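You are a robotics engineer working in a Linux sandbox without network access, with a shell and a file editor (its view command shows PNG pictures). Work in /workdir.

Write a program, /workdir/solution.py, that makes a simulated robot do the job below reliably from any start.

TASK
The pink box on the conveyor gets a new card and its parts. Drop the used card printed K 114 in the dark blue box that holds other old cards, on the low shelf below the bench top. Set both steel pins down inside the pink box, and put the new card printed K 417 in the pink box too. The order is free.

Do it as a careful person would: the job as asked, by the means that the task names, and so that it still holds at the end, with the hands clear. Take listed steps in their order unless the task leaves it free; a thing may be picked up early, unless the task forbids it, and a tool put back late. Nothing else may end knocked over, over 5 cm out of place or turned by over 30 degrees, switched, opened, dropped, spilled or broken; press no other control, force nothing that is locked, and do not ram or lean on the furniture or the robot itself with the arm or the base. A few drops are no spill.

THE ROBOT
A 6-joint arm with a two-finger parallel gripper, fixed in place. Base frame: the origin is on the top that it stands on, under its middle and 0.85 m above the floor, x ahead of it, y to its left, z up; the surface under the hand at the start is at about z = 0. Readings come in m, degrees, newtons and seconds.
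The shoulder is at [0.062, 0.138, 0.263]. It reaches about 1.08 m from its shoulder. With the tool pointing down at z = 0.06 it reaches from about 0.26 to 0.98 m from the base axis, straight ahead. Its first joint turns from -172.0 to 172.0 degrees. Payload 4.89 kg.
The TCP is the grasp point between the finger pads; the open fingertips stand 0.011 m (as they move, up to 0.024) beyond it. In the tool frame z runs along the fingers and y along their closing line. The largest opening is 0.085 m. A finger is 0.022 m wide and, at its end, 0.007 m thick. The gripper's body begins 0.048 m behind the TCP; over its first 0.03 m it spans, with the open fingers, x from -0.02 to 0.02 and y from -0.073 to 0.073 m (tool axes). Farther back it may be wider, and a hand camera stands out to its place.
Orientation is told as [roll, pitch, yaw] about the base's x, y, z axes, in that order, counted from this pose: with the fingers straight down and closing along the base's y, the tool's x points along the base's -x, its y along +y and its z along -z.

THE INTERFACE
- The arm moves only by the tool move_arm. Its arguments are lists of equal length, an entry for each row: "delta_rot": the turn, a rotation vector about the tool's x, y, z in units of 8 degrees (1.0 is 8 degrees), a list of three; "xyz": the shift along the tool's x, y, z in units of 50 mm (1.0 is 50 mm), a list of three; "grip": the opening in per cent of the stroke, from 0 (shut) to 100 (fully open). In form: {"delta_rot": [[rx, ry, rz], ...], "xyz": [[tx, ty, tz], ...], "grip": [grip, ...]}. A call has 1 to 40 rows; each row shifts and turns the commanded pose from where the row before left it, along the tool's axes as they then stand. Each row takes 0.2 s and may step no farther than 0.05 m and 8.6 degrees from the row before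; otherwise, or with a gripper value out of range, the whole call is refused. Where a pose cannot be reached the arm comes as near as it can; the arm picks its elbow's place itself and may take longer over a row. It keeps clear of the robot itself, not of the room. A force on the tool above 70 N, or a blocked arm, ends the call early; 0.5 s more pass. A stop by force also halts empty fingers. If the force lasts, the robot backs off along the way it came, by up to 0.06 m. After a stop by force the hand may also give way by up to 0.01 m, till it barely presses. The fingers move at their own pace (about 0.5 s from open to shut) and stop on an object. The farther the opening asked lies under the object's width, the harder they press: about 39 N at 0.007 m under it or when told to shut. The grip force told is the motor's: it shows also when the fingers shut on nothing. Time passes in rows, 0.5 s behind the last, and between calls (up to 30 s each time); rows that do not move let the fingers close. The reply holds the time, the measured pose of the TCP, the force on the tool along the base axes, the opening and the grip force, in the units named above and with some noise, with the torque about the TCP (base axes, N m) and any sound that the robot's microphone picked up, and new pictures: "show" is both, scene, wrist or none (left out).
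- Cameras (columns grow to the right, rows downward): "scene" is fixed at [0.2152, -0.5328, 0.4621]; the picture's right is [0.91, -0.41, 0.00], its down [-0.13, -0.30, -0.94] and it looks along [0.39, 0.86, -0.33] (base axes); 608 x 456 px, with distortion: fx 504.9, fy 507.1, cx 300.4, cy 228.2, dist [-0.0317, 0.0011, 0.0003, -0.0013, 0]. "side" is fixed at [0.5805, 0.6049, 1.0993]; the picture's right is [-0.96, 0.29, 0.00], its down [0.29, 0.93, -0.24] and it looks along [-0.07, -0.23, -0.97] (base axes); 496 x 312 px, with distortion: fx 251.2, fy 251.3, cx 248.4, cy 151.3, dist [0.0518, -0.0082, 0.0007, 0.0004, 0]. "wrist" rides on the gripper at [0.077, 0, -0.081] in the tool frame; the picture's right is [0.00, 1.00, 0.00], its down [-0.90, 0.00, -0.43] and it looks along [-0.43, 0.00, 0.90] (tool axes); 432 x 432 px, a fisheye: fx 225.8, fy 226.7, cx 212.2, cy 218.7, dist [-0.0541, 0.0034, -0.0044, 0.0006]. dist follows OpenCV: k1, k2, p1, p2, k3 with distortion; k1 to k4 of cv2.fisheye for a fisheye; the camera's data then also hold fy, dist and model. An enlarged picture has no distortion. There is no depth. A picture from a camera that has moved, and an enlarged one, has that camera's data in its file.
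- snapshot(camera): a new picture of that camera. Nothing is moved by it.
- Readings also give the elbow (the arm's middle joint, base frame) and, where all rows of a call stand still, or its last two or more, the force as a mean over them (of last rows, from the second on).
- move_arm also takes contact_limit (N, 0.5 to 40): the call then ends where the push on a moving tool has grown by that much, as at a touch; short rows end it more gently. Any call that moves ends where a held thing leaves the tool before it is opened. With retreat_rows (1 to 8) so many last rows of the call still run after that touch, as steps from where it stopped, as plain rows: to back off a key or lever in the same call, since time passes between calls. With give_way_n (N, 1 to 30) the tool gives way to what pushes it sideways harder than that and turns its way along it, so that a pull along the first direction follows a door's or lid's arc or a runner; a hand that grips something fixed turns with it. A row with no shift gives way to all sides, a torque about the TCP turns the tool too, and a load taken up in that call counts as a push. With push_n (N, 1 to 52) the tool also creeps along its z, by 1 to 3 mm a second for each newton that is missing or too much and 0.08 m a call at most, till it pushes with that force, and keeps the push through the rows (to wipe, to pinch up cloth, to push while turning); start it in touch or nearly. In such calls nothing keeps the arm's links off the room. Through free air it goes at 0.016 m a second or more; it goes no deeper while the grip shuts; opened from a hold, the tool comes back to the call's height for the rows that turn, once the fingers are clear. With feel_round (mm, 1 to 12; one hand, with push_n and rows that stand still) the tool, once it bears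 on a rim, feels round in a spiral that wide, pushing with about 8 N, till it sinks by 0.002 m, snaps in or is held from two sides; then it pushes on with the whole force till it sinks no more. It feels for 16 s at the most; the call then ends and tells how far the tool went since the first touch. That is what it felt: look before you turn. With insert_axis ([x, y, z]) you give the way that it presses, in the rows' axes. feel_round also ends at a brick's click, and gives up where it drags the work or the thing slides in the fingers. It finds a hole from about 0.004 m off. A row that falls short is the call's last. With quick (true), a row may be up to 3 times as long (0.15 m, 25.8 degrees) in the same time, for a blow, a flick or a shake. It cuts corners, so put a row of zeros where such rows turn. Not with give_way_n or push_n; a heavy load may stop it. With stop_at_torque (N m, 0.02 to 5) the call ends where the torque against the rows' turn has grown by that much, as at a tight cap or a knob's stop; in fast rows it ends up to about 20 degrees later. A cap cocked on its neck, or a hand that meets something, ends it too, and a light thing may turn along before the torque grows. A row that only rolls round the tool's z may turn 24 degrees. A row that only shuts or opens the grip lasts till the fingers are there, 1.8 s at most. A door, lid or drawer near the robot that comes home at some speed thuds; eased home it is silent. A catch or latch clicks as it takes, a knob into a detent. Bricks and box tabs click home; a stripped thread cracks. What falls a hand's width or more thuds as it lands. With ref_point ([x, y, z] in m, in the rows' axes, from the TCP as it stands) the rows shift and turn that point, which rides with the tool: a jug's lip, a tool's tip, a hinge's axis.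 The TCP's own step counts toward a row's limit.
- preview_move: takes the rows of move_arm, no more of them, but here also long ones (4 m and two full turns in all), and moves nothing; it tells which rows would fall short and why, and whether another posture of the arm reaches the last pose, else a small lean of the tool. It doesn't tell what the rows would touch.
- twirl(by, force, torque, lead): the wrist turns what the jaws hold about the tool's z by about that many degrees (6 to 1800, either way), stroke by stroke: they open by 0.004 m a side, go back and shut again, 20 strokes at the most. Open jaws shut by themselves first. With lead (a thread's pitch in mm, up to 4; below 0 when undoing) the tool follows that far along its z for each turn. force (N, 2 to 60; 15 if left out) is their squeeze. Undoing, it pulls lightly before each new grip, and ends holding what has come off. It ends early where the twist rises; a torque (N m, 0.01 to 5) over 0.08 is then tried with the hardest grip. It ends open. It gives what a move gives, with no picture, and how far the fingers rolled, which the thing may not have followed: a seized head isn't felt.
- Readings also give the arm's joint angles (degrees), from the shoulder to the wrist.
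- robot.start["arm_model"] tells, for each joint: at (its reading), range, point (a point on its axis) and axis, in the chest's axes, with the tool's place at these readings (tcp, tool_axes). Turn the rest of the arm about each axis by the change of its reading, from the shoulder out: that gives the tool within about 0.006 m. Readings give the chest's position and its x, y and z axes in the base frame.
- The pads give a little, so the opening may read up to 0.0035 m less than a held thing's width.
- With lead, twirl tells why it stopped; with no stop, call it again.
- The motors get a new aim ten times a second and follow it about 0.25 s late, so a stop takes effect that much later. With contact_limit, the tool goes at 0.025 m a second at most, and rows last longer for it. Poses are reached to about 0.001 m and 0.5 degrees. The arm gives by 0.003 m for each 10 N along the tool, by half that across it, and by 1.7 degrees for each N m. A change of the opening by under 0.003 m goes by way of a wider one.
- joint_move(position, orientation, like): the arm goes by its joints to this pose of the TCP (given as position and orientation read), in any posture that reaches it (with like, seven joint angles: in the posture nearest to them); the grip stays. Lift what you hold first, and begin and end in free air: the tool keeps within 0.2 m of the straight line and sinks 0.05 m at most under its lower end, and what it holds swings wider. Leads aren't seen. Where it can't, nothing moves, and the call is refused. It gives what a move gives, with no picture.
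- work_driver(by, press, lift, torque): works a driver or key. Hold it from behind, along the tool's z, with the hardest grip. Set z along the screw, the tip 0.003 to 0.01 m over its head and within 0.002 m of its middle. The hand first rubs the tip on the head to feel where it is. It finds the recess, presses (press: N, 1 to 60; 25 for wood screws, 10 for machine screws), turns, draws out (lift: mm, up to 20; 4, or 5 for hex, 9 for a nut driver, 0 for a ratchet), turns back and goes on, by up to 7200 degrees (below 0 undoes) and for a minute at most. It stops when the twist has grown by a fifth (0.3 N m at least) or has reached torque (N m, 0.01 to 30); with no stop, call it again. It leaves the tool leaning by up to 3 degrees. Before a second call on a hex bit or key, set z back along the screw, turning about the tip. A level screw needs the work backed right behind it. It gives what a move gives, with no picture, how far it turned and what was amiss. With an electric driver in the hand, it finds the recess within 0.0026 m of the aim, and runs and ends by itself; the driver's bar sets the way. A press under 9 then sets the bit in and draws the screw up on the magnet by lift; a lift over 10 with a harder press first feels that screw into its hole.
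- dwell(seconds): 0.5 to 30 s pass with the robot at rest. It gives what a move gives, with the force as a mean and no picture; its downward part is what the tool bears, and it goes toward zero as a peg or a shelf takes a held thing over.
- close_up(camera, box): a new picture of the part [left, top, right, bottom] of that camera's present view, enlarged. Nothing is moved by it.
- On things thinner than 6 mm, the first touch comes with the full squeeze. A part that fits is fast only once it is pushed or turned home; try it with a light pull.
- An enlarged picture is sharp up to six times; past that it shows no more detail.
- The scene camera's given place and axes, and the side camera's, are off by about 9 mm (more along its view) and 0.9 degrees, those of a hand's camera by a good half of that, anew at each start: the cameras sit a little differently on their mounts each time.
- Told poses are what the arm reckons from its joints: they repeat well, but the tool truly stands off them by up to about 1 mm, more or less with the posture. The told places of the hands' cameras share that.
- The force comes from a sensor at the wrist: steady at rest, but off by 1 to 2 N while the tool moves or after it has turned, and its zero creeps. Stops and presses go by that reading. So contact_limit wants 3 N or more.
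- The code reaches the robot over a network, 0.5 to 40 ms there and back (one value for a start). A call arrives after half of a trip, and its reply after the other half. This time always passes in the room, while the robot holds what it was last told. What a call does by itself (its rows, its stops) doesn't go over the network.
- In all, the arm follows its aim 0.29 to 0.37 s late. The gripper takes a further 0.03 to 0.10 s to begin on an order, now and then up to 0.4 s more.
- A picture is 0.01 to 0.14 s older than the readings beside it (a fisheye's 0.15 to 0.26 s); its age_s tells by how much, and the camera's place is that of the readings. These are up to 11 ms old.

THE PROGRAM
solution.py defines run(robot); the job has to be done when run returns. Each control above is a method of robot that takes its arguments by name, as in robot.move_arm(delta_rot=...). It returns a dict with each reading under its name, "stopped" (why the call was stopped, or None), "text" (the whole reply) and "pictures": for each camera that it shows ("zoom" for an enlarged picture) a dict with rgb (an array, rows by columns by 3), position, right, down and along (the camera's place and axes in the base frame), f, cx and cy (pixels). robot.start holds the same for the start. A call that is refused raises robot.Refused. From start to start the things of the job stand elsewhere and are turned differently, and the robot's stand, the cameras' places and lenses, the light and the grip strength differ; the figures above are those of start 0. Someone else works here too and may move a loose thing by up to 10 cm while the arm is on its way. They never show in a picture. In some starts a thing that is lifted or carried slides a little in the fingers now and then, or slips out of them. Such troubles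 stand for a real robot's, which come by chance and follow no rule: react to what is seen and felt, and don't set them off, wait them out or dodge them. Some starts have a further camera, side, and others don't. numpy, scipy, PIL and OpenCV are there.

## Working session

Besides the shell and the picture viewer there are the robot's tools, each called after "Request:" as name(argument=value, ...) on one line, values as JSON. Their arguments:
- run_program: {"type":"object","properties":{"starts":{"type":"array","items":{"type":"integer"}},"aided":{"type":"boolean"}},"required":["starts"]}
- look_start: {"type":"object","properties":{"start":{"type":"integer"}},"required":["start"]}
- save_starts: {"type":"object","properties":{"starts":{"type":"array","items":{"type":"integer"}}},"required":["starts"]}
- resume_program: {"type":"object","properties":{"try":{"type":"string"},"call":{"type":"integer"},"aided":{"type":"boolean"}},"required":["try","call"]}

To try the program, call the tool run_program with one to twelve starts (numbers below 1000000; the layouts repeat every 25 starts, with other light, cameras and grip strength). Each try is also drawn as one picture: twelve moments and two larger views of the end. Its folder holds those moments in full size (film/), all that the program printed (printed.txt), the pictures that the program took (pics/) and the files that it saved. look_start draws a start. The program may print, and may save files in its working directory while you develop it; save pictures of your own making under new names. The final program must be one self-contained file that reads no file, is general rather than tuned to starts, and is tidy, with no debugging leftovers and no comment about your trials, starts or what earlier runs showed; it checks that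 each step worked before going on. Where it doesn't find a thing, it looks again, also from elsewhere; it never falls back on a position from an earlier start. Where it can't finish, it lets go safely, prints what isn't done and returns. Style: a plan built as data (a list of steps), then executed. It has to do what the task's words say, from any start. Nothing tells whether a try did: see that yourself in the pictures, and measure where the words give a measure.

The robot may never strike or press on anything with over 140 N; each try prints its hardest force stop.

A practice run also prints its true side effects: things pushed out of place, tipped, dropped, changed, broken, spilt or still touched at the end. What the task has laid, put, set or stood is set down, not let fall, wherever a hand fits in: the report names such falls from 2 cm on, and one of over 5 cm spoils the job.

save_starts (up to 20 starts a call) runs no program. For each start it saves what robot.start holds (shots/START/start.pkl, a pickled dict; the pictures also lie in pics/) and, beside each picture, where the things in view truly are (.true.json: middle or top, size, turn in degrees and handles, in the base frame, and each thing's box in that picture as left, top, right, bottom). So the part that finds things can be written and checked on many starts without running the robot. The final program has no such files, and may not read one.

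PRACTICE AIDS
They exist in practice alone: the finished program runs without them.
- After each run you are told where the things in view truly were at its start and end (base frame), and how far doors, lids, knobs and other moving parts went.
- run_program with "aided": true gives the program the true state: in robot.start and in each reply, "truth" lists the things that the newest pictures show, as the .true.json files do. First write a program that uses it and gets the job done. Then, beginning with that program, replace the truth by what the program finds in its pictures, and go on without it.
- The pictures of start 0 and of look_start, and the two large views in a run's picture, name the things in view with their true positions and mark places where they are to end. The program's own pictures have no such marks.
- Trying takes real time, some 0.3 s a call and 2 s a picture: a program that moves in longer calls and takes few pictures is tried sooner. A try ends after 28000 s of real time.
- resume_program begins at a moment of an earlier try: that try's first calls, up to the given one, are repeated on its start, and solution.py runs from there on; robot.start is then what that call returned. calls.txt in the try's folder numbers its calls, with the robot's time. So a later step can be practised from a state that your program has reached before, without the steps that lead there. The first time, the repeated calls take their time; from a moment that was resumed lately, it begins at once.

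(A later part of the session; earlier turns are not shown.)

```bash
cd /workdir && wc -l dev/main.py dev/harness.py && cat dev/mk.sh && sed -n 1,420p dev/main.py
```

```text
  999 dev/main.py
   49 dev/harness.py
 1048 total
cd /workdir; cat dev/main.py dev/harness.py $@ > solution.py; python -c "import solution"
"""Give the pink box on the conveyor its new card and its two steel pins, and drop the used card with the old ones.

Things are found with the wrist camera, whose mount is first calibrated on the cards. A card is taken by its long
edges, so that it arches between the fingers. A pose is [x, y, z, roll, pitch, yaw] in the base frame (m, degrees).
"""
from collections import namedtuple

import cv2
import numpy as np
from scipy import ndimage
from scipy.optimize import least_squares
from scipy.spatial.transform import Rotation

USED_CARD, NEW_CARD = "K 114", "K 417"

# Sizes of the things, and heights of their rims and floors over the bench top.
CARD = np.array([0.210, 0.074])
PINK, PINK_INSIDE, PINK_RIM = np.array([0.297, 0.396]), np.array([0.260, 0.345]), 0.148
DARK, DARK_INSIDE, DARK_RIM = np.array([0.297, 0.198]), np.array([0.250, 0.165]), -0.149
TRAY, TRAY_RIM = np.array([0.170, 0.120]), 0.035
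FLOOR, BOX_DEPTH, PIN_LENGTH = 0.004, 0.144, 0.046

# The card's form as blocks of print (x from, x to, y from, y to, darkness), and the strokes of its lettering.
CARD_PRINT = [(-0.099, -0.044, 0.017, 0.027, 0.6), (-0.025, 0.019, 0.017, 0.027, 0.5),
              (0.043, 0.093, 0.017, 0.027, 0.5), (-0.098, -0.025, -0.010, 0.007, 1.0),
              (0.048, 0.088, -0.010, 0.007, 1.0), (0.041, 0.094, -0.032, -0.017, 0.7),
              (-0.099, 0.024, -0.032, -0.016, 0.2)]
NUMBER_FIELD = np.array([0.068, -0.0015, 0.0])
GLYPHS = {"K": [[(0, 0), (0, 8)], [(3, 0), (0, 4.5)], [(1.2, 3.3), (3, 8)]],
          "1": [[(0, 1.2), (1.4, 0), (1.4, 8)]],
          "4": [[(2.4, 8), (2.4, 0), (0, 6), (3, 6)]],
          "7": [[(0, 0), (2.8, 0), (1, 8)]],
          " ": []}

# The furniture as boxes in the station's frame: origin under the pink box, x along the conveyor, y across it.
CONVEYOR_EDGE, BENCH_EDGE, GAP_ENDS = -0.26, -0.55, (-0.33, 0.36)
FURNITURE = {"conveyor": ((-2, CONVEYOR_EDGE, -0.07), (2, 0.3, 0.025)),
             "brackets under it": ((-2, CONVEYOR_EDGE + 0.016, -0.10), (2, 0.3, 0)),
             "its leg": ((0.24, CONVEYOR_EDGE + 0.005, -1), (0.30, -0.2, 0)),
             "bench": ((-2, -0.8, -0.06), (2, BENCH_EDGE, 0)),
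             "left wing and what stands on it": ((-2, BENCH_EDGE, -0.06), (GAP_ENDS[0], CONVEYOR_EDGE, 0.13)),
             "right wing and what stands on it": ((GAP_ENDS[1], BENCH_EDGE, -0.06), (2, CONVEYOR_EDGE, 0.13))}
POST_HEIGHT = 0.39
OVER_POSTS, OVER_BOXES = 0.46, 0.24

# The robot.
TOOL_DOWN = np.diag([-1.0, 1.0, -1.0])
SHOULDER = np.array([0.06, 0.0, 0.263])
UPPER_ARM, FOREARM = 0.425, 0.392
BASE_PLATE = ((-0.2, -0.222, 0.05), (0.168, 0.14, 0.113))
HAND_CAMERA = np.array([0.077, 0.0, -0.081])
HAND_BALLS = np.array(
    [(x, side * y, z, r) for x in (-0.006, 0.006) for side in (-1, 1)
     for y, z, r in ((0.047, 0.007, 0.007), (0.042, 0.012, 0.005), (0.047, -0.012, 0.007))]
    + [(x, y, -z, 0.01) for x in (-0.008, 0.008) for y in (-0.06, 0.06) for z in np.linspace(0.036, 0.08, 4)]
    + [(x, 0, -z, 0.02) for x in (-0.037, 0.079) for z in (0.093, 0.108)]
    + [(0, 0, -z, 0.041) for z in np.arange(0.115, 0.27, 0.025)])
OPEN, ROUND_CARD, ON_CARD, OFF_PIN, ROUND_PIN, SHUT = 100, 94, 79, 45, 35, 0


class Trouble(Exception):
    """A step did not work out."""


# ---------------------------------------------------------------- geometry

def wrap(angle, period=360.0):
    return (angle + period / 2) % period - period / 2


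def about_z(angle):
    return Rotation.from_euler("z", angle, degrees=True).as_matrix()


def tool_axes(poses):
    return Rotation.from_euler("xyz", np.asarray(poses, float)[..., 3:], degrees=True).as_matrix() @ TOOL_DOWN


def bearing(point):
    return np.degrees(np.arctan2(point[1] - SHOULDER[1], point[0] - SHOULDER[0]))


def outward(yaw, point, period=180.0):
    """Of the directions that equal yaw but for the period, the one that points most nearly away from the robot."""
    return bearing(point) + wrap(yaw - bearing(point), period)


def at_height(pose, z):
    return np.r_[pose[:2], z, pose[3:]]


def grid(half, step):
    """Level points round the origin, laid out like a picture taken from above."""
    nx, ny = np.round(np.broadcast_to(half, 2) / step).astype(int)
    x, y = np.meshgrid(np.arange(-nx, nx + 1) * step, np.arange(ny, -ny - 1, -1) * step)
    return np.stack([x, y, np.zeros_like(x)], -1)


def beyond(points, size):
    """How far points lie outside a centred rectangle (negative inside it)."""
    return (np.abs(points[..., :2]) - size / 2).max(-1)


class Frame:
    """A level frame: a place and a turn about z."""

    def __init__(self, origin, yaw=0.0):
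        self.origin, self.yaw, self.axes = np.array(origin, float), float(yaw), about_z(yaw)

    def out(self, points):
        return np.asarray(points, float) @ self.axes.T + self.origin

    def into(self, points):
        return (np.asarray(points, float) - self.origin) @ self.axes


class View:
    """A picture with its camera; mount is the wrist camera's error as a shift and a turn in the tool's axes."""

    def __init__(self, picture, pose=None, opening=None, mount=None):
        self.picture, self.pose, self.opening, self.rgb = picture, pose, opening, picture["rgb"]
        self.eye = np.array(picture["position"], float)
        self.axes = Rotation.from_matrix(np.column_stack([picture[k] for k in ("right", "down", "along")])).as_matrix()
        if mount is not None:
            self.eye += tool_axes(pose) @ mount[:3]
            self.axes = Rotation.from_rotvec(tool_axes(pose) @ mount[3:]).as_matrix() @ self.axes
        self.focal = np.array([picture["f"], picture.get("fy", picture["f"])])
        self.centre = np.array([picture["cx"], picture["cy"]])
        self.fisheye = picture.get("model") == "fisheye"
        self.dist = np.array(picture.get("dist", np.zeros(4)), float)

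    def remounted(self, mount):
        return View(self.picture, self.pose, self.opening, mount)

    def project(self, points):
        local = (np.asarray(points, float) - self.eye) @ self.axes
        radius = np.hypot(local[..., 0], local[..., 1]) + 1e-12
        angle = np.minimum(np.arctan2(radius, local[..., 2]), 1.2)
        spread, terms = (angle, self.dist) if self.fisheye else (np.tan(angle), self.dist[:2])
        spread = spread * np.polyval(np.r_[terms[::-1], 1], spread ** 2)
        pixels = local[..., :2] * (spread / radius)[..., None] * self.focal + self.centre
        return np.where(angle[..., None] < 1.0, pixels, -1e3)

    def on_level(self, pixels, z):
        flat = (np.reshape(pixels, (-1, 1, 2)) - self.centre) / self.focal
        flat = (cv2.fisheye if self.fisheye else cv2).undistortPoints(flat, np.eye(3), self.dist)
        rays = np.c_[flat[:, 0], np.ones(len(flat))] @ self.axes.T
        return self.eye + rays * ((z - self.eye[2]) / rays[:, 2:])

    def sample(self, points):
        """The colours at a sheet of points, and which of the points are in the picture."""
        pixels = self.project(points).astype(np.float32)
        seen = ((pixels >= 0) & (pixels <= np.array(self.rgb.shape[1::-1]) - 1)).all(-1)
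        return cv2.remap(np.float32(self.rgb), pixels, None, cv2.INTER_LINEAR, borderMode=cv2.BORDER_REPLICATE), seen

    def past_hand(self, points, load=()):
        """Which points are not hidden by the hand or by what it holds."""
        tool = tool_axes(self.pose)
        eye, rays = (self.eye - self.pose[:3]) @ tool, (points - self.eye) @ tool
        x, y = np.moveaxis(eye[:2] - rays[..., :2] * eye[2] / np.maximum(rays[..., 2:], 1e-3), -1, 0)
        hidden = (x < -0.04) | ((x < 0.028) & (np.abs(np.abs(y) - self.opening / 2 - 0.014) < 0.026))
        if len(load):
            hidden |= (x < max(load[:, 0].max(), 0.035) + 0.005) & (np.abs(y) < load[:, 1].max() + 0.004)
        return ~hidden


# ---------------------------------------------------------------- finding boxes, posts and pins

def colour_mask(rgb, hue_from, hue_to, saturation):
    hsv = cv2.cvtColor(cv2.GaussianBlur(np.float32(rgb), (0, 0), 1.0) / 255, cv2.COLOR_RGB2HSV)
    in_hue = (hsv[..., 0] - hue_from) % 360 < (hue_to - hue_from) % 360
    return in_hue & (hsv[..., 1] > saturation) & (hsv[..., 2] > 0.12)


def is_pink(rgb):
    return colour_mask(rgb, 285, 352, 0.3)


def is_red(rgb):
    return colour_mask(rgb, 342, 16, 0.35)


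def is_yellow(rgb):
    return colour_mask(rgb, 30, 70, 0.45)


def is_dark_blue(rgb):
    rgb = cv2.GaussianBlur(rgb, (0, 0), 1.0)
    blueness = (rgb[..., 2] - rgb[..., :2].mean(-1)) / (rgb.mean(-1) + 6)
    return blueness - np.percentile(blueness, 35) > 0.22


def redness(rgb):
    return np.clip((rgb[..., 0] - rgb[..., 1]) / (rgb[..., 0] + rgb[..., 1] + 20), 0, 0.25)


def greyness(rgb):
    return np.clip(1.6 - 4 * (rgb.max(-1) - rgb.min(-1)) / (rgb.max(-1) + 10), 0, 1)


def turned(template, yaw):
    middle = (len(template) - 1) / 2
    return cv2.warpAffine(np.float32(template), cv2.getRotationMatrix2D((middle, middle), float(yaw), 1), template.shape)


def correlate(image, template):
    return cv2.filter2D(np.float32(image), -1, template, borderType=cv2.BORDER_CONSTANT)


def blobs(mask, least):
    """The connected parts of a mask that have at least so many pixels, largest first."""
    labels, count = ndimage.label(mask)
    sizes = np.bincount(labels.ravel())
    return [labels == k for k in sorted(range(1, count + 1), key=lambda k: -sizes[k]) if sizes[k] >= least]


def pink_hints(view):
    """Rough places within the arm's range where a picture shows much pink."""
    for blob in blobs(is_pink(view.rgb), 150)[:1]:
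        place = view.on_level(np.argwhere(blob).mean(0)[::-1], PINK_RIM / 2)[0]
        if 0.3 < np.linalg.norm(place[:2]) < 1.4 and abs(bearing(place)) < 130:
            yield place


def match_box(view, is_colour, size, points, visible):
    """The coloured rim of this size that best fits a sheet of points: the share of it that is seen, and its frame."""
    rgb, seen = view.sample(points)
    field = np.where(is_colour(rgb), 1, -1) * (seen & visible)
    distance = beyond(grid(np.hypot(*size) / 2 + 0.03, points[0, 1, 0] - points[0, 0, 0]), size)
    rim, surround = np.abs(distance + 0.011) < 0.011, np.abs(distance - 0.011) < 0.011
    best = (-1.0, None)
    for yaw in range(0, 180, 2):
        score = (correlate(field, turned(rim, yaw)) - correlate(field > 0, turned(surround, yaw))) / rim.sum()
        if score.max() > best[0]:
            best = (score.max(), Frame(points.reshape(-1, 3)[score.argmax()], yaw))
    return best


def spot_posts(view, station):
    """Boxes round the places on the bench over which everything is yellow."""
    local = grid((1.0, 0.28), 0.005) + [0, CONVEYOR_EDGE - 0.28, 0]
    yellow = other = 0
    for z in np.linspace(0.02, 0.22, 6):
        points = station.out(local + [0, 0, z])
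        rgb, seen = view.sample(points)
        seen &= view.past_hand(points)
        yellow, other = yellow + (seen & is_yellow(rgb)), other + (seen & ~is_yellow(rgb))
    return [(station, local[blob].min(0), local[blob].max(0) + [0, 0, POST_HEIGHT])
            for blob in blobs((yellow >= 4) & (other == 0), 20)]


def standing_pins(view, holder, size, step=0.0005):
    """The feet of the pins that stand in a coloured holder: each shows a grey top over a wider grey flange."""
    radius = np.linalg.norm(grid(0.02, step), axis=-1)
    local = grid(size / 2 + 0.01, step)
    feet = holder.out(local)
    feet[..., 2] = FLOOR
    score = 0
    for z, rings in ((PIN_LENGTH, ((0, 0.0095, 0.5), (0.0105, 0.0125, -0.25))),
                     (0.004, ((0.011, 0.0148, 0.5), (0.0155, 0.019, -0.75)))):
        rgb, seen = view.sample(feet + [0, 0, z])
        for inner, outer, weight in rings:
            ring = (radius >= inner) & (radius < outer)
            score = score + weight * correlate(greyness(rgb) * seen, ring / ring.sum())
    score[beyond(local, size) > -0.018] = 0
    peaks = (score == ndimage.maximum_filter(score, round(0.04 / step))) & (score > 0.42)
    return list(feet[peaks][np.argsort(-score[peaks])])


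# ---------------------------------------------------------------- finding and reading cards

Outline = namedtuple("Outline", "frame view pixels good")


def card_template(step):
    """How dark a card and its surround look from afar, and the area that this covers."""
    points = grid(0.12, step / 4)
    x, y = points[..., 0], points[..., 1]
    ink = np.float32(beyond(points, CARD) > 0)
    for x0, x1, y0, y1, darkness in CARD_PRINT:
        ink[(x > x0) & (x < x1) & (y > y0) & (y < y1)] = darkness
    return cv2.GaussianBlur(ink, (0, 0), 3.2)[::4, ::4], (beyond(points, CARD) < 0.007)[::4, ::4]


def spot_cards(view, centre, half, levels, yaws=range(0, 360, 5), least=0.5, step=0.004):
    """Rough frames of what looks like a card, best first; the size at which the print appears gives the height."""
    ink, area = card_template(step)
    found = []
    for z in levels:
        points = grid(half, step / 4) + np.r_[centre[:2], z]
        rgb, seen = view.sample(points)
        grey = cv2.GaussianBlur(rgb.mean(-1), (0, 0), 2.5)[::4, ::4]
        paper = cv2.dilate(grey, cv2.getStructuringElement(cv2.MORPH_ELLIPSE, (7, 7)))
        dark = np.minimum(1 - grey / (paper + 1), 0.35) * seen[::4, ::4]
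        scores = []
        for yaw in yaws:
            template, weight = turned(ink, yaw), turned(area, yaw)
            weight /= weight.sum()
            template -= (template * weight).sum()
            spread = correlate(dark ** 2, weight) - correlate(dark, weight) ** 2 + 0.002
            scores.append(correlate(dark, template * weight) / np.sqrt(spread * (template ** 2 * weight).sum()))
        best, turn = np.max(scores, 0), np.argmax(scores, 0)
        for i, j in np.argwhere((best == ndimage.maximum_filter(best, 15)) & (best > least)):
            found.append((best[i, j], Frame(points[4 * i, 4 * j], yaws[turn[i, j]])))
    cards = []
    for _, card in sorted(found, key=lambda entry: -entry[0]):
        pixel = view.project(card.origin)
        if all(beyond(other.into(view.on_level(pixel, other.origin[2])[0]), 1.4 * CARD) > 0 for other in cards):
            cards.append(card)
    return cards


def edge_points(size):
    """Points along the sides of a centred rectangle, and the outward normal at each."""
    along = np.linspace(-0.42, 0.42, 24)[:, None]
    normals = np.array([[1.0, 0, 0], [0, 1, 0], [-1, 0, 0], [0, -1, 0]])
    points = np.concatenate([n / 2 + along * [-n[1], n[0], 0] for n in normals]) * np.r_[size, 0]
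    return points, np.repeat(normals, len(along), 0)


def edge_errors(view, pixels, frame, size):
    points, normals = edge_points(size)
    return ((frame.into(view.on_level(pixels, frame.origin[2])) - points) * normals).sum(1)


def trace(view, frame, size, prepare, reaches, step):
    """Draw a level rectangle of known size onto the edges near it, searching less far at each round."""
    points, normals = edge_points(size)
    each = np.arange(len(points))
    for reach in reaches:
        sheet = grid(size / 2 + reach + 0.004, step)
        rgb, seen = view.sample(frame.out(sheet))
        offsets = np.arange(-reach, reach + step / 4, step / 4)
        probes = points[:, None] + normals[:, None] * offsets[:, None]
        cells = np.float32((probes - sheet[0, 0])[..., :2] * [1, -1] / step)
        profiles = np.atleast_3d(cv2.remap(cv2.GaussianBlur(prepare(rgb), (0, 0), 1.2), cells, None, cv2.INTER_CUBIC))
        slope = np.linalg.norm(ndimage.gaussian_filter1d(profiles, 2, axis=1, order=1), axis=2)
        edge = (slope * (1 - 0.6 * (offsets / reach) ** 2) * (1 - 0.3 * offsets / reach)).argmax(1)
        good = cv2.remap(np.uint8(seen), cells, None, cv2.INTER_NEAREST).all(1)
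        good &= slope[each, edge] > 0.15 * np.percentile(slope[each, edge], 75)
        pixels = np.where(good[:, None], view.project(frame.out(probes[each, edge])), view.centre)
        guess = np.r_[frame.origin, frame.yaw]

        def errors(x):
            return np.r_[edge_errors(view, pixels, Frame(x[:3], x[3]), size)[good], (x - guess) * [0.01, 0.01, 0.01, 1e-5]]

        fit = least_squares(errors, guess, loss="cauchy", f_scale=reach / 5, x_scale=[1, 1, 1, 500]).x
        frame = Frame(fit[:3], fit[3])
    return Outline(frame, view, pixels, good & (np.abs(edge_errors(view, pixels, frame, size)) < 2 * step))


def without_print(rgb):
    return cv2.morphologyEx(np.sqrt(rgb), cv2.MORPH_CLOSE, np.ones((9, 9)))


def lettering(text):
    image, x = np.zeros((120, 300), np.uint8), 2.0
    for letter in text:
        strokes = [np.array(stroke) + [x, 2] for stroke in GLYPHS[letter]]
        cv2.polylines(image, [np.int32(stroke * 10) for stroke in strokes], False, 1, 14)
        x = max([stroke[:, 0].max() for stroke in strokes], default=x) + 1.9
    return image


def signature(ink):
    x, y, width, height = cv2.boundingRect(ink)
    small = cv2.resize(np.float32(ink[y:y + height, x:x + width]), (72, 32), interpolation=cv2.INTER_AREA)
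    return cv2.GaussianBlur(small, (0, 0), 1.2).ravel()


def read_number(view, card):
    """Which of the job's two numbers is printed on a card, or None."""
    rgb, seen = view.sample(card.out(grid((0.027, 0.0105), 0.0003) + NUMBER_FIELD))
    grey = cv2.GaussianBlur(rgb.mean(-1), (0, 0), 1)
    ink = cv2.morphologyEx(np.uint8(grey < np.percentile(grey, [5, 80]).mean()), cv2.MORPH_OPEN, np.ones((5, 3)))
    _, labels, stats, _ = cv2.connectedComponentsWithStats(ink)
    ink &= stats[labels, cv2.CC_STAT_HEIGHT] > len(ink) / 2
    if not seen.all() or not ink.any():
        return None
    likeness, number = max((np.corrcoef(signature(ink), signature(lettering(text)))[0, 1], text)
                           for text in (USED_CARD, NEW_CARD))
    return number if likeness > 0.72 else None


def read_cards(view, centre):
    """The exact outlines of the job's cards near a point, by their numbers."""
    cards = {}
    for rough in spot_cards(view, centre, 0.22, centre[2] + np.array([-0.025, 0, 0.025])):
        closer = spot_cards(view, rough.origin, 0.14, rough.origin[2] + np.linspace(-0.02, 0.02, 9),
                            rough.yaw + np.array([-2, 0, 2]), least=0.6)
        for card in [c for c in closer if np.linalg.norm((c.origin - rough.origin)[:2]) < 0.04][:1]:
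            outline = trace(view, card, CARD, without_print, (0.006, 0.003, 0.0015), 0.0005)
            number = read_number(view, outline.frame)
            if number and outline.good.mean() > 0.7:
                cards.setdefault(number, outline)
    return cards


def fit_mount(sightings):
    """The camera mount with which the cards' outlines, seen from several poses, agree; and the error that is left."""
    first = {number: outline.frame for cards in sightings for number, outline in cards.items()}
    guess = np.concatenate([np.zeros(6)] + [np.r_[frame.origin, frame.yaw] for frame in first.values()])

    def errors(x):
        frames = {number: Frame(row[:3], row[3]) for number, row in zip(first, x[6:].reshape(-1, 4))}
        return 1000 * np.concatenate([0.1 * x[:6]] + [
            edge_errors(outline.view.remounted(x[:6]), outline.pixels, frames[number], CARD)[outline.good]
            for cards in sightings for number, outline in cards.items()])

    fit = least_squares(errors, guess, loss="soft_l1", f_scale=0.5)
    return fit.x[:6], np.sqrt(np.mean(fit.fun ** 2)) / 1000


# ---------------------------------------------------------------- planning moves

NO_LOAD = np.zeros((0, 3))
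PIN_LOAD = np.array([(x, y, 0.04) for x in (-0.012, 0.012) for y in (-0.012, 0.012)])


def card_load(lead):
```

```bash
cd /workdir && sed -n '421,$p' dev/main.py
```

```text
    """Points of an arched card in the tool's frame; its middle lies lead ahead of the fingers, away from the camera."""
    return np.array([(x - lead, y, z) for x in np.linspace(-CARD[0] / 2, CARD[0] / 2, 7)
                     for y, z in ((-0.036, 0.009), (0, -0.009), (0.036, 0.009))])


def carried(poses, points):
    return poses[:, None, :3] + points @ tool_axes(poses).transpose(0, 2, 1)


def posture(poses):
    """The first joint's angle and the places of the two inner wrist joints at each pose."""
    along = tool_axes(poses)[:, :, 2]
    centre = poses[:, :3] - 0.242 * along
    x, y, _ = (centre - SHOULDER).T
    swing = np.arctan2(y, x) - np.arcsin(np.minimum(1, 0.134 / np.hypot(x, y)))
    across = np.c_[-np.sin(swing), np.cos(swing), 0 * swing]
    back = np.cross(across, along)
    middle = centre + 0.1 * back / np.linalg.norm(back, axis=1, keepdims=True)
    return np.degrees(swing), middle - 0.127 * across, middle


def unwound(pose):
    """The pose with its yaw counted as the last joint has to turn for it."""
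    swing = posture(pose[None])[0][0]
    return np.r_[pose[:5], swing + wrap(pose[5] - swing)]


def arm_slack(poses):
    """How far the arm is from being stretched out, folded onto itself or leaning its elbow back on its stand."""
    swing, wrist, _ = posture(poses)
    span = np.linalg.norm(wrist - SHOULDER, axis=1)
    bend = np.clip((UPPER_ARM ** 2 + span ** 2 - FOREARM ** 2) / (2 * UPPER_ARM * span), -1, 1)
    lean = np.degrees(np.arccos((wrist[:, 2] - SHOULDER[2]) / span) - np.arccos(bend))
    return np.min([span - 0.173, 0.805 - span, np.where((swing > 5) & (swing < 110), (lean + 12) * 0.007, 1)], axis=0)


def clearance(poses, obstacles, load):
    """The least distance of hand, load and wrist from the obstacles at each pose, less a margin."""
    _, inner, middle = posture(poses)
    wrist = np.stack([inner, (inner + middle) / 2, middle + 0.15 * (middle - inner)], 1)
    centres = np.concatenate([carried(poses, np.r_[HAND_BALLS[:, :3], load]), wrist], 1)
    radii = np.r_[HAND_BALLS[:, 3] + 0.01, np.full(len(load), 0.006), 0.066, 0.055, 0.055]
    least = np.full(len(poses), np.inf)
    for frame, low, high in obstacles:
        local = frame.into(centres)
        gaps = np.maximum(local - high, low - local)
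        distance = np.linalg.norm(np.maximum(gaps, 0), axis=-1) + np.minimum(gaps.max(-1), 0)
        least = np.minimum(least, (distance - radii).min(1))
    return least


def leeway(poses, obstacles, load):
    return np.minimum(arm_slack(poses), clearance(poses, obstacles, load))


def ways_across(start, goal, height, obstacles, load, pitfalls):
    """Ways up to a height, round the robot and down to a goal: short, clear and not over pitfalls, best first."""
    share = np.linspace(0, 1, 25)
    level = np.linspace(*[at_height(pose, max(pose[2], height)) for pose in (start, goal)], len(share))
    radius = np.linspace(*[np.linalg.norm(pose[:2] - SHOULDER[:2]) for pose in (start, goal)], len(share))
    angle = np.radians(np.linspace(bearing(start), bearing(goal), len(share)))
    ways = []
    for bulge in np.arange(-40, 21) * 0.01:
        way = level.copy()
        way[:, :2] = SHOULDER[:2] + (radius + bulge * np.sin(np.pi * share))[:, None] * np.c_[np.cos(angle), np.sin(angle)]
        clear = clearance(way, obstacles, load).min()
        if clear > 0 and arm_slack(way[1:-1]).min() > 0:
            steps = np.linalg.norm(np.diff(way[:, :3], axis=0), axis=1)
            risky = sum(beyond(frame.into(way[1:, :3]), size) < 0 for frame, size in pitfalls)
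            ways.append(((steps * (1 + 3 * risky)).sum() + 50 * max(0.03 - clear, 0), np.vstack([way, goal])))
    return [way for _, way in sorted(ways, key=lambda entry: entry[0])]


def drop_cost(poses, dark, load):
    """How badly a card let go at each pose would miss the dark box's opening."""
    card = dark.into(carried(poses, load))
    excess = np.maximum(np.abs(card[..., :2]) - (DARK_INSIDE / 2 - [0.02, 0.025]), 0)
    middle = card.mean(1)
    askew = np.maximum(np.abs(wrap(poses[:, 5] - dark.yaw, 180)) - 15, 0)
    return (np.sqrt((excess ** 2).sum(2).mean(1)) + 0.03 * np.linalg.norm(middle[:, :2], axis=1)
            + 0.02 * np.abs(middle[:, 2] - 0.02) + 4e-6 * (2 * poses[:, 3] ** 2 + poses[:, 4] ** 2) + 1e-4 * askew)


def drop_poses(station, dark, obstacles, load, rng):
    """Clear poses from which the card falls into the dark box, best first, found by narrowing random search."""
    obstacles = obstacles + [(station, (-2, CONVEYOR_EDGE, 0), (2, 0.3, 1))]
    x, y, z = station.into(dark.origin)
    found = []
    for flip in (0, 180):
        for rise, freedom in ((0.028, 0.25), (0.07, 1.0)):
            mean = np.r_[station.out([x, min(y, CONVEYOR_EDGE - 0.08), z + rise]), 0, 0, dark.yaw + flip]
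            spread = np.diag([0.025, 0.015, 0.025 * freedom, 15 * freedom, 15 * freedom, 15]) ** 2
            for stage in range(16):
                poses = rng.multivariate_normal(mean, spread, 300)
                poses[:, 3:5] = np.clip(poses[:, 3:5], -28, 28)
                room = leeway(poses, obstacles, load)
                cost = drop_cost(poses, dark, load) + np.maximum(0.001 - room, 0) * (0.5 + 0.25 * stage)
                best = np.argsort(cost)[:40]
                spread = 0.3 * spread + 0.7 * (poses[best] - mean).T @ (poses[best] - mean) / len(best)
                mean = poses[best].mean(0)
            if room[best[0]] > 0 and cost[best[0]] < 0.045:
                found.append((cost[best[0]], unwound(poses[best[0]])))
    return [pose for _, pose in sorted(found, key=lambda entry: entry[0])]


def ways_into_gap(station, dark, obstacles, load, count=500):
    """Ways (top, entry, drop) down between bench and conveyor and then sideways over the dark box."""
    rng = np.random.default_rng(0)
    for drop in drop_poses(station, dark, obstacles, load, rng):
        drops = np.tile(drop, (count, 1))
        entry = drops.copy()
        entry[:, :3] += np.c_[rng.normal(0, 0.12, count) * rng.random(count), rng.uniform(-0.14, 0, count),
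                              rng.uniform(-0.05, 0.05, count).clip(0)] @ station.axes.T
        entry[:, 3:5] *= rng.uniform(0.2, 1.2, (count, 1))
        entry[:, 5] += rng.normal(0, 15, count)
        top = entry.copy()
        top[:, :2] += rng.normal(0, 0.05, (count, 2)) * rng.random((count, 1))
        top[:, 2] = OVER_BOXES
        top[:, 3:5] *= rng.random((count, 1))
        paths = np.concatenate([np.linspace(drops, entry, 9, axis=1), np.linspace(entry, top, 15, axis=1)], 1)
        room = leeway(paths.reshape(-1, 6), obstacles, load).reshape(count, -1)
        detour = np.linalg.norm((entry - drop) * [1, 1, 1, 0.002, 0.002, 0.002], axis=1)
        merit = np.minimum(room, 0.02).mean(1) + 5 * np.minimum(room.min(1), 0) - 0.02 * detour
        for k in np.argsort(-merit)[:3]:
            if room[k].min() > -0.002:
                yield top[k], entry[k], drop


# ---------------------------------------------------------------- the arm

class Lost(Trouble):
    """What the hand held has left it."""


class Arm:
    """The robot's controls in terms of base-frame poses; it notices when a held thing is gone."""

    def __init__(self, robot):
        self.robot, self.reading = robot, robot.start
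        self.grip, self.load, self.mount = OPEN, NO_LOAD, np.zeros(6)
        self.first_view = self.view_of(robot.start["pictures"]["wrist"])

    @property
    def pose(self):
        roll, pitch, yaw = self.reading["orientation"]
        joints = self.reading["joint angles"]
        wound = joints[0] - joints[-1]
        return np.r_[self.reading["position"], roll, pitch, wound + wrap(yaw - wound)]

    def rows(self, way, step, turn):
        """Rows that lead through the poses, starting and ending gently."""
        poses = np.vstack([self.pose, *way])
        legs = np.diff(poses, axis=0)
        effort = np.maximum(np.linalg.norm(legs[:, :3], axis=1) / step, np.abs(legs[:, 3:]).sum(1) / turn)
        marks = np.r_[0, np.cumsum(effort + 1e-6)]
        count = int(np.ceil(marks[-1]))
        pace = np.convolve(np.ones(count), np.ones(3 if count > 2 else 1))
        stops = np.r_[0, np.cumsum(pace)] / pace.sum() * marks[-1]
        poses = np.column_stack([np.interp(stops, marks, column) for column in poses.T])
        axes = Rotation.from_matrix(tool_axes(poses))
        shifts = axes[:-1].inv().apply(np.diff(poses[:, :3], axis=0)) / 0.05
        return np.c_[shifts, (axes[:-1].inv() * axes[1:]).as_rotvec(degrees=True) / 8]

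    def orders(self, rows):
        return {"xyz": rows[:, :3].tolist(), "delta_rot": rows[:, 3:].tolist(), "grip": [self.grip] * len(rows)}

    def can_go(self, *way):
        coarseness = max(1.0, len(self.rows(way, 0.04, 10)) / 36)
        rows = self.rows(way, 0.04 * coarseness, 10 * coarseness)
        return "fall short" not in self.robot.preview_move(**self.orders(rows))["text"]

    def go(self, *way, feel=None):
        """Move through the poses. With feel (N) it goes slowly, ends at a touch and tells whether there was one."""
        step, turn = (0.03, 6) if len(self.load) else (0.045, 8)
        options = {"contact_limit": feel} if feel else {}
        rows = np.r_[self.rows(way, step, turn), np.zeros((2, 6))]
        for first in range(0, len(rows), 40):
            self.reading = self.robot.move_arm(**self.orders(rows[first:first + 40]), **options)
            if self.reading["stopped"]:
                break
        self.check_load()
        stopped = self.reading["stopped"]
        if stopped and "left the tool" in stopped:
            nearest = np.linalg.norm(np.array(way)[:, :3] - self.pose[:3], axis=1).argmin()
            return self.go(*way[nearest:], feel=feel)
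        if stopped and not feel:
            raise Trouble(f"the arm was {stopped}")
        if not stopped and np.linalg.norm(self.pose[:3] - way[-1][:3]) > 0.008:
            raise Trouble("the arm fell short of its aim")
        return bool(stopped)

    def set_grip(self, grip, **options):
        self.grip = grip
        self.reading = self.robot.move_arm(**self.orders(np.zeros((3, 6))), **options)

    def take(self, grip, load, **options):
        self.set_grip(grip, **options)
        self.load = load

    def let_go(self, grip):
        self.load = NO_LOAD
        self.set_grip(grip)

    def check_load(self):
        if len(self.load) and (self.reading["grip_force"] < 1.0 or self.reading["grip_width"] < 0.008):
            self.load = NO_LOAD
            raise Lost("the fingers are empty")

    def view_of(self, picture):
        return View(picture, self.pose, self.reading["grip_width"], self.mount)

    def look(self):
        return self.view_of(self.robot.snapshot(camera="wrist")["pictures"]["wrist"])

    def look_closely(self, points):
        """An enlarged picture of the part of the wrist camera's view that holds the points."""
        self.reading = self.robot.dwell(seconds=0.5)
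        camera = self.first_view.remounted(self.mount)
        in_tool = (np.reshape(points, (-1, 3)) - self.pose[:3]) @ tool_axes(self.pose)
        pixels = camera.project(carried(camera.pose[None], in_tool)[0]).clip(30, len(camera.rgb) - 30)
        half = np.clip(np.ptp(pixels, axis=0).max() / 2, 40, 140)
        middle = ((pixels.min(0) + pixels.max(0)) / 2).clip(half + 10, len(camera.rgb) - half - 10)
        box = [int(edge) for edge in np.r_[middle - half, middle + half]]
        return self.view_of(self.robot.close_up(camera="wrist", box=box)["pictures"]["zoom"])


# ---------------------------------------------------------------- the job

class Job:
    """What has been found so far, and the steps of the plan."""

    def __init__(self, robot):
        self.robot, self.arm = robot, Arm(robot)
        self.station = self.pink = self.dark = self.tray = None
        self.pink_view = self.bench_view = self.dark_view = None
        self.cards_at = self.taken_at = None
        self.cards, self.posts, self.pitfalls = {}, [], []

    # Getting about

    def obstacles(self):
        boxes = [(Frame([0, 0, 0]), *BASE_PLATE)] + self.posts
        if self.station:
            boxes += [(self.station, *corners) for corners in FURNITURE.values()]
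        return boxes + [(frame, np.r_[-size / 2, -BOX_DEPTH], np.r_[size / 2, 0])
                        for frame, size in ((self.pink, PINK), (self.dark, DARK)) if frame]

    def try_travel(self, goal, *onward):
        """Go to the goal, provided that it and the poses that are to follow it are in reach."""
        arm = self.arm
        height = OVER_BOXES if self.posts else OVER_POSTS
        pitfalls = self.pitfalls if arm.load is PIN_LOAD else []
        for way in ways_across(arm.pose, goal, height, self.obstacles(), arm.load, pitfalls)[:9:4]:
            if arm.can_go(*way, *onward):
                arm.go(*way)
                return True
        return False

    def travel(self, goal, *onward):
        if not self.try_travel(goal, *onward):
            raise Trouble(f"no clear way to {goal[:3].round(2)}")

    def place_camera(self, eye, yaw, roll=0.0, pitch=0.0):
        """Bring the wrist camera to a point, or as near beside it as the arm can."""
        pose = np.r_[eye, roll, pitch, yaw]
        pose[:3] -= tool_axes(pose) @ HAND_CAMERA
        shifts = sorted(grid(0.24, 0.03).reshape(-1, 3), key=np.linalg.norm)
        poses = pose + np.c_[shifts, np.zeros((len(shifts), 3))]
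        poses = poses[leeway(poses, self.obstacles(), self.arm.load) > 0.015]
        if not any(self.try_travel(unwound(pose)) for pose in poses[:12:3]):
            raise Trouble(f"the camera cannot be brought to {np.round(eye, 2)}")

    def bench_views(self):
        """Pictures from high over one part of the bench after another."""
        for x in (0.45, 0.7, 0.15, -0.45):
            self.place_camera(self.station.out([x, BENCH_EDGE + 0.11, OVER_POSTS - HAND_CAMERA[2]]), self.station.yaw)
            yield self.arm.look()

    def withdraw(self):
        """Put back what the hand still holds, and lift the hand clear."""
        arm = self.arm
        if arm.pose[2] < OVER_BOXES - 0.01:
            arm.go(at_height(arm.pose, OVER_BOXES), feel=15)
        if len(arm.load):
            self.travel(at_height(self.taken_at, self.taken_at[2] + 0.03))
            arm.go(self.taken_at, feel=4)
            arm.let_go(OFF_PIN if arm.load is PIN_LOAD else ROUND_CARD)
            arm.go(at_height(arm.pose, OVER_BOXES))

    # The pink box

    def pink_in(self, view):
        points = grid(0.42, 0.003) + at_height(view.eye, PINK_RIM)
        share, box = match_box(view, is_pink, PINK, points, view.past_hand(points, self.arm.load))
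        return share, Frame(box.origin, outward(box.yaw + 90, box.origin) - 90)

    def anchor_station(self):
        box = trace(self.pink_view.remounted(self.arm.mount), self.pink, PINK, redness, (0.02, 0.008), 0.002).frame
        self.pink = Frame(at_height(box.origin, PINK_RIM), box.yaw)
        self.station = Frame(at_height(box.origin, 0), box.yaw)

    def find_pink_box(self):
        pictures = self.robot.start["pictures"]
        hints = [bearing(place) for camera in ("side", "wrist", "scene") if camera in pictures
                 for place in pink_hints(View(pictures[camera]))]
        for direction in hints + [0, 50, 100, -50, -100]:
            place, yaw = SHOULDER + 0.62 * about_z(direction)[:, 0], direction - 90
            for _ in range(3):
                self.place_camera(at_height(place, OVER_POSTS - HAND_CAMERA[2]), yaw)
                view = self.arm.look()
                share, box = self.pink_in(view)
                if share > 0.5 and np.linalg.norm((box.origin - view.eye)[:2]) < 0.06:
                    self.pink, self.pink_view = box, view
                    return self.anchor_station()
                if share < 0.1:
                    break
                place, yaw = box.origin, box.yaw
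        raise Trouble("no pink box is to be seen")

    def look_over_pink_box(self):
        """Look down into the pink box, following it if it has been moved."""
        for _ in range(3):
            self.place_camera(at_height(self.pink.origin, 0.45), self.pink.yaw)
            share, box = self.pink_in(self.arm.look())
            if share > 0.3:
                if np.linalg.norm(box.origin - self.pink.origin) < 0.012:
                    return
                self.pink = box
        raise Trouble("the pink box is no longer where it was")

    def pink_contents(self):
        """The cards and the number of pins that are seen on the pink box's floor."""
        self.place_camera(at_height(self.pink.origin, 0.34), self.pink.yaw)
        floor = Frame(at_height(self.pink.origin, FLOOR), self.pink.yaw)
        view = self.arm.look_closely(floor.out(edge_points(PINK_INSIDE)[0]))
        return read_cards(view, floor.origin), len(standing_pins(view, floor, PINK_INSIDE))

    # The cards

    def find_cards(self):
        for view in self.bench_views():
            cards = spot_cards(view, view.eye, 0.36, np.arange(0, 0.2, 0.03), least=0.6)
            if cards:
                pair = [card for card in cards[:2] if np.linalg.norm(card.origin - cards[0].origin) < 0.2]
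                self.cards_at = Frame(np.mean([card.origin for card in pair], 0), outward(pair[0].yaw, pair[0].origin))
                self.bench_view, self.posts = view, spot_posts(view, self.station)
                return self.calibrate_on_cards()
        raise Trouble("no card is to be seen on the bench")

    def calibrate_on_cards(self):
        """Read the cards from four sides, which also shows how the camera sits on its mount."""
        middle, sightings = self.cards_at, []
        for aside, height, yaw, roll in ((-0.03, 0.24, 70, 0), (-0.11, 0.22, 0, 25), (0.11, 0.22, 0, -25), (0.03, 0.24, -70, 0)):
            self.place_camera(middle.out([-0.02, aside, height]), middle.yaw + yaw, roll)
            view = self.arm.look_closely(middle.out(edge_points(np.array([0.27, 0.21]))[0]))
            sightings.append(read_cards(view, middle.origin))
        if not all(sightings):
            raise Trouble("the cards cannot be read from all sides")
        mount, error = fit_mount(sightings)
        if error > 0.001:
            raise Trouble("the views of the cards do not agree")
        self.arm.mount = mount
        self.anchor_station()
        self.posts = spot_posts(self.bench_view.remounted(mount), self.station)
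        self.cards = {number: outline.frame for cards in sightings for number, outline in cards.items()}
        gap_middle = self.station.out([np.mean(GAP_ENDS), (BENCH_EDGE + CONVEYOR_EDGE) / 2, 0])
        self.pitfalls = [(Frame(gap_middle, self.station.yaw), np.array([np.ptp(GAP_ENDS), CONVEYOR_EDGE - BENCH_EDGE]) + 0.2),
                         (middle, np.array([0.2, 0.3]))]

    def grip_on_card(self, card, lead):
        """The pose that grips a card by its long edges, as nearly lead behind its middle as the arm allows."""
        yaw = outward(card.yaw, card.origin)
        for lead in np.arange(lead, -0.026, -0.005):
            pose = unwound(np.r_[Frame(card.origin, yaw).out([-lead, 0, 0.004]), 0, 0, yaw])
            if arm_slack(pose[None])[0] > 0:
                return pose, lead
        raise Trouble("the card lies out of reach")

    def pick_card(self, number, lead):
        arm = self.arm
        arm.grip = ROUND_CARD
        for _ in range(4):
            if number not in self.cards:
                self.search_card(number)
            expected = self.cards.pop(number)
            pose, _ = self.grip_on_card(expected, lead)
            self.travel(at_height(pose, pose[2] + 0.11))
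            seen = read_cards(arm.look_closely(expected.out(edge_points(CARD + 0.04)[0])), expected.origin)
            self.cards.update({key: outline.frame for key, outline in seen.items()})
            if number in seen and np.linalg.norm(seen[number].frame.origin - expected.origin) < 0.03:
                break
        else:
            raise Trouble(f"card {number} cannot be made out from near")
        pose, lead = self.grip_on_card(self.cards[number], lead)
        arm.go(at_height(pose, pose[2] + 0.03))
        arm.go(pose, feel=4)
        self.taken_at = arm.pose
        arm.take(ON_CARD, card_load(lead))
        arm.go(at_height(pose, pose[2] + 0.05))

    def search_card(self, number):
        for view in self.bench_views():
            for card in spot_cards(view, view.eye, 0.36, np.arange(0, 0.2, 0.03), least=0.55)[:3]:
                self.place_camera(card.origin + [0, 0, 0.24], outward(card.yaw, card.origin))
                seen = read_cards(self.arm.look_closely(card.out(edge_points(CARD + 0.06)[0])), card.origin)
                if number in seen:
                    self.cards[number] = seen[number].frame
                    return
        raise Trouble(f"card {number} is nowhere to be seen")

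    def lay_card(self, number, spot):
        arm = self.arm
        self.pick_card(number, 0.0)
        self.look_over_pink_box()
        lead = -arm.load[:, 0].mean()
        pose = unwound(np.r_[self.pink.out([spot[0] - lead, spot[1], 0]), 0, 0, self.pink.yaw])
        self.travel(at_height(pose, FLOOR + 0.04))
        arm.go(at_height(pose, FLOOR + 0.008), feel=3.5)
        arm.let_go(ROUND_CARD)
        if number not in self.pink_contents()[0]:
            raise Trouble(f"card {number} is not seen in the pink box")

    # The dark box

    def through_gap(self, view, points):
        """Which of the points under the bench top the camera sees between bench and conveyor."""
        eye, local = self.station.into(view.eye), self.station.into(points)
        at_beam = eye[1] + (local[..., 1] - eye[1]) * (eye[2] + 0.08) / (eye[2] - local[..., 2])
        return (at_beam < CONVEYOR_EDGE) & (at_beam > BENCH_EDGE - 0.02) & view.past_hand(points, self.arm.load)

    def dark_in(self, view):
        points = grid(0.4, 0.003) + self.station.out([0, CONVEYOR_EDGE - 0.1, DARK_RIM])
        return match_box(view, is_dark_blue, DARK, points, self.through_gap(view, points))

    def holds_cards(self, view, box):
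        local = grid(0.3, 0.003)
        points = box.out(local - [0, 0, BOX_DEPTH])
        rgb, seen = view.sample(points)
        floor = seen & self.through_gap(view, points) & (beyond(local, DARK_INSIDE) < -0.02)
        return (floor & ~is_dark_blue(rgb)).sum() > 0.3 * floor.sum()

    def find_dark_box(self):
        for x in (0.05, 0.2, -0.1, -0.25):
            eye = self.station.out([x, CONVEYOR_EDGE - 0.12, OVER_BOXES + 0.1])
            self.place_camera(eye, self.station.yaw + 90, pitch=10)
            view = self.arm.look()
            share, box = self.dark_in(view)
            if share > 0.2 and self.holds_cards(view, box):
                self.dark, self.dark_view = box, view
                return
        raise Trouble("no dark blue box with cards is to be seen on the low shelf")

    def drop_card(self, number):
        arm = self.arm
        self.pick_card(number, 0.025)
        for top, entry, drop in ways_into_gap(self.station, self.dark, self.obstacles(), arm.load):
            if self.try_travel(top, entry, drop):
                break
        else:
            raise Trouble("no clear way to the dark box")
        brink = entry + (top - entry) * (0.06 - entry[2]) / (top[2] - entry[2])
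        arm.go(brink)
        try:
            arm.go(entry, drop, feel=6)
            if np.linalg.norm(arm.pose[:3] - drop[:3]) > 0.01:
                raise Trouble("the hand touched something on its way to the dark box")
            arm.let_go(ROUND_CARD - 3)
        finally:
            arm.go(*([entry] if arm.pose[2] < entry[2] + 0.01 else []), brink, top)
        arm.grip = OPEN
        self.travel(self.dark_view.pose)
        arm.look()

    # The pins

    def tray_in(self, view, half):
        points = grid(half, 0.003) + at_height(view.eye, TRAY_RIM)
        return match_box(view, is_red, TRAY, points, view.past_hand(points))

    def find_tray(self):
        share, self.tray = self.tray_in(self.bench_view.remounted(self.arm.mount), 0.6)
        views = self.bench_views()
        while share < 0.3:
            view = next(views, None)
            if view is None:
                raise Trouble("no red tray is to be seen on the bench")
            share, self.tray = self.tray_in(view, 0.6)

    def pins_in_tray(self):
        for _ in range(3):
            self.place_camera(at_height(self.tray.origin, OVER_BOXES + 0.085), outward(self.tray.yaw, self.tray.origin, 90))
            expected = self.tray
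            share, self.tray = self.tray_in(self.arm.look(), 0.36)
            if share < 0.4:
                self.find_tray()
            elif np.linalg.norm(self.tray.origin - expected.origin) < 0.04:
                return standing_pins(self.arm.look_closely(self.tray.out(edge_points(TRAY + 0.03)[0])), self.tray, TRAY)
        raise Trouble("the red tray cannot be made out from near")

    def grip_on_pin(self, foot, yaw):
        """The pose that grips a standing pin near its top, leaning the hand if it is far away."""
        for pitch in (0, -15, -25):
            pose = unwound(np.r_[foot + [0, 0, PIN_LENGTH - 0.005], 0, pitch, yaw])
            if arm_slack(np.array([pose, at_height(pose, OVER_BOXES)])).min() > 0:
                return pose
        raise Trouble("the pin stands out of reach")

    def pick_pin(self):
        arm = self.arm
        arm.grip = OPEN
        pins = self.pins_in_tray()
        if not pins:
            raise Trouble("no pin stands in the tray")
        yaw = outward(self.tray.yaw, self.tray.origin, 90)
        pose = self.grip_on_pin(pins[0], yaw)
        self.travel(at_height(pose, pose[2] + 0.1))
        view = arm.look_closely(pins[0] + grid(0.045, 0.045) + [0, 0, PIN_LENGTH / 2])
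        again = [foot for foot in standing_pins(view, self.tray, TRAY) if np.linalg.norm(foot - pins[0]) < 0.01]
        if not again:
            raise Trouble("the pin is no longer where it was")
        pose = self.grip_on_pin(again[0], yaw)
        arm.grip = ROUND_PIN
        arm.go(at_height(pose, pose[2] + 0.04))
        if arm.go(pose, feel=4):
            raise Trouble("the fingers touched something beside the pin")
        self.taken_at = arm.pose
        arm.take(SHUT, PIN_LOAD)
        arm.go(at_height(pose, pose[2] + 0.05))

    def set_pin(self, spot, count):
        arm = self.arm
        self.pick_pin()
        self.look_over_pink_box()
        pose = unwound(np.r_[self.pink.out([*spot, 0]), 0, self.taken_at[4], self.pink.yaw])
        self.travel(at_height(pose, FLOOR + PIN_LENGTH + 0.025))
        if not arm.go(at_height(pose, FLOOR + 0.015), feel=4):
            raise Trouble("the pin did not meet the box's floor")
        arm.let_go(OFF_PIN)
        if self.pink_contents()[1] < count:
            raise Trouble("the pin is not seen in the pink box")


Step = namedtuple("Step", "name action arguments needs")

PLAN = [
    Step("find the pink box", Job.find_pink_box, (), ()),
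    Step("find and read the cards", Job.find_cards, (), ("find the pink box",)),
    Step("find the dark blue box", Job.find_dark_box, (), ("find and read the cards",)),
    Step("drop the used card in the dark blue box", Job.drop_card, (USED_CARD,), ("find the dark blue box",)),
    Step("lay the new card in the pink box", Job.lay_card, (NEW_CARD, (0.0, 0.07)), ("find and read the cards",)),
    Step("find the tray of pins", Job.find_tray, (), ("find and read the cards",)),
    Step("set the first pin in the pink box", Job.set_pin, ((0.035, -0.015), 1), ("find the tray of pins",)),
    Step("set the second pin in the pink box", Job.set_pin, ((0.035, -0.08), 2), ("find the tray of pins",)),
]
ATTEMPTS = 1


def carry_out(job, step):
    """Try a step a few times, lifting the hand clear after each failure; tell whether it worked."""
    for _ in range(ATTEMPTS):
        try:
            step.action(job, *step.arguments)
            return True
        except (Trouble, job.robot.Refused) as trouble:
            print(f"{step.name}: {trouble}")
        try:
            job.withdraw()
        except (Trouble, job.robot.Refused) as trouble:
            print(f"withdraw: {trouble}")
    return False


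def run(robot):
    job, done = Job(robot), set()
    for step in PLAN:
        if done.issuperset(step.needs) and carry_out(job, step):
            done.add(step.name)
    left = [step.name for step in PLAN if step.name not in done]
    print("Not done: " + "; ".join(left) if left else "All steps are done.")
```

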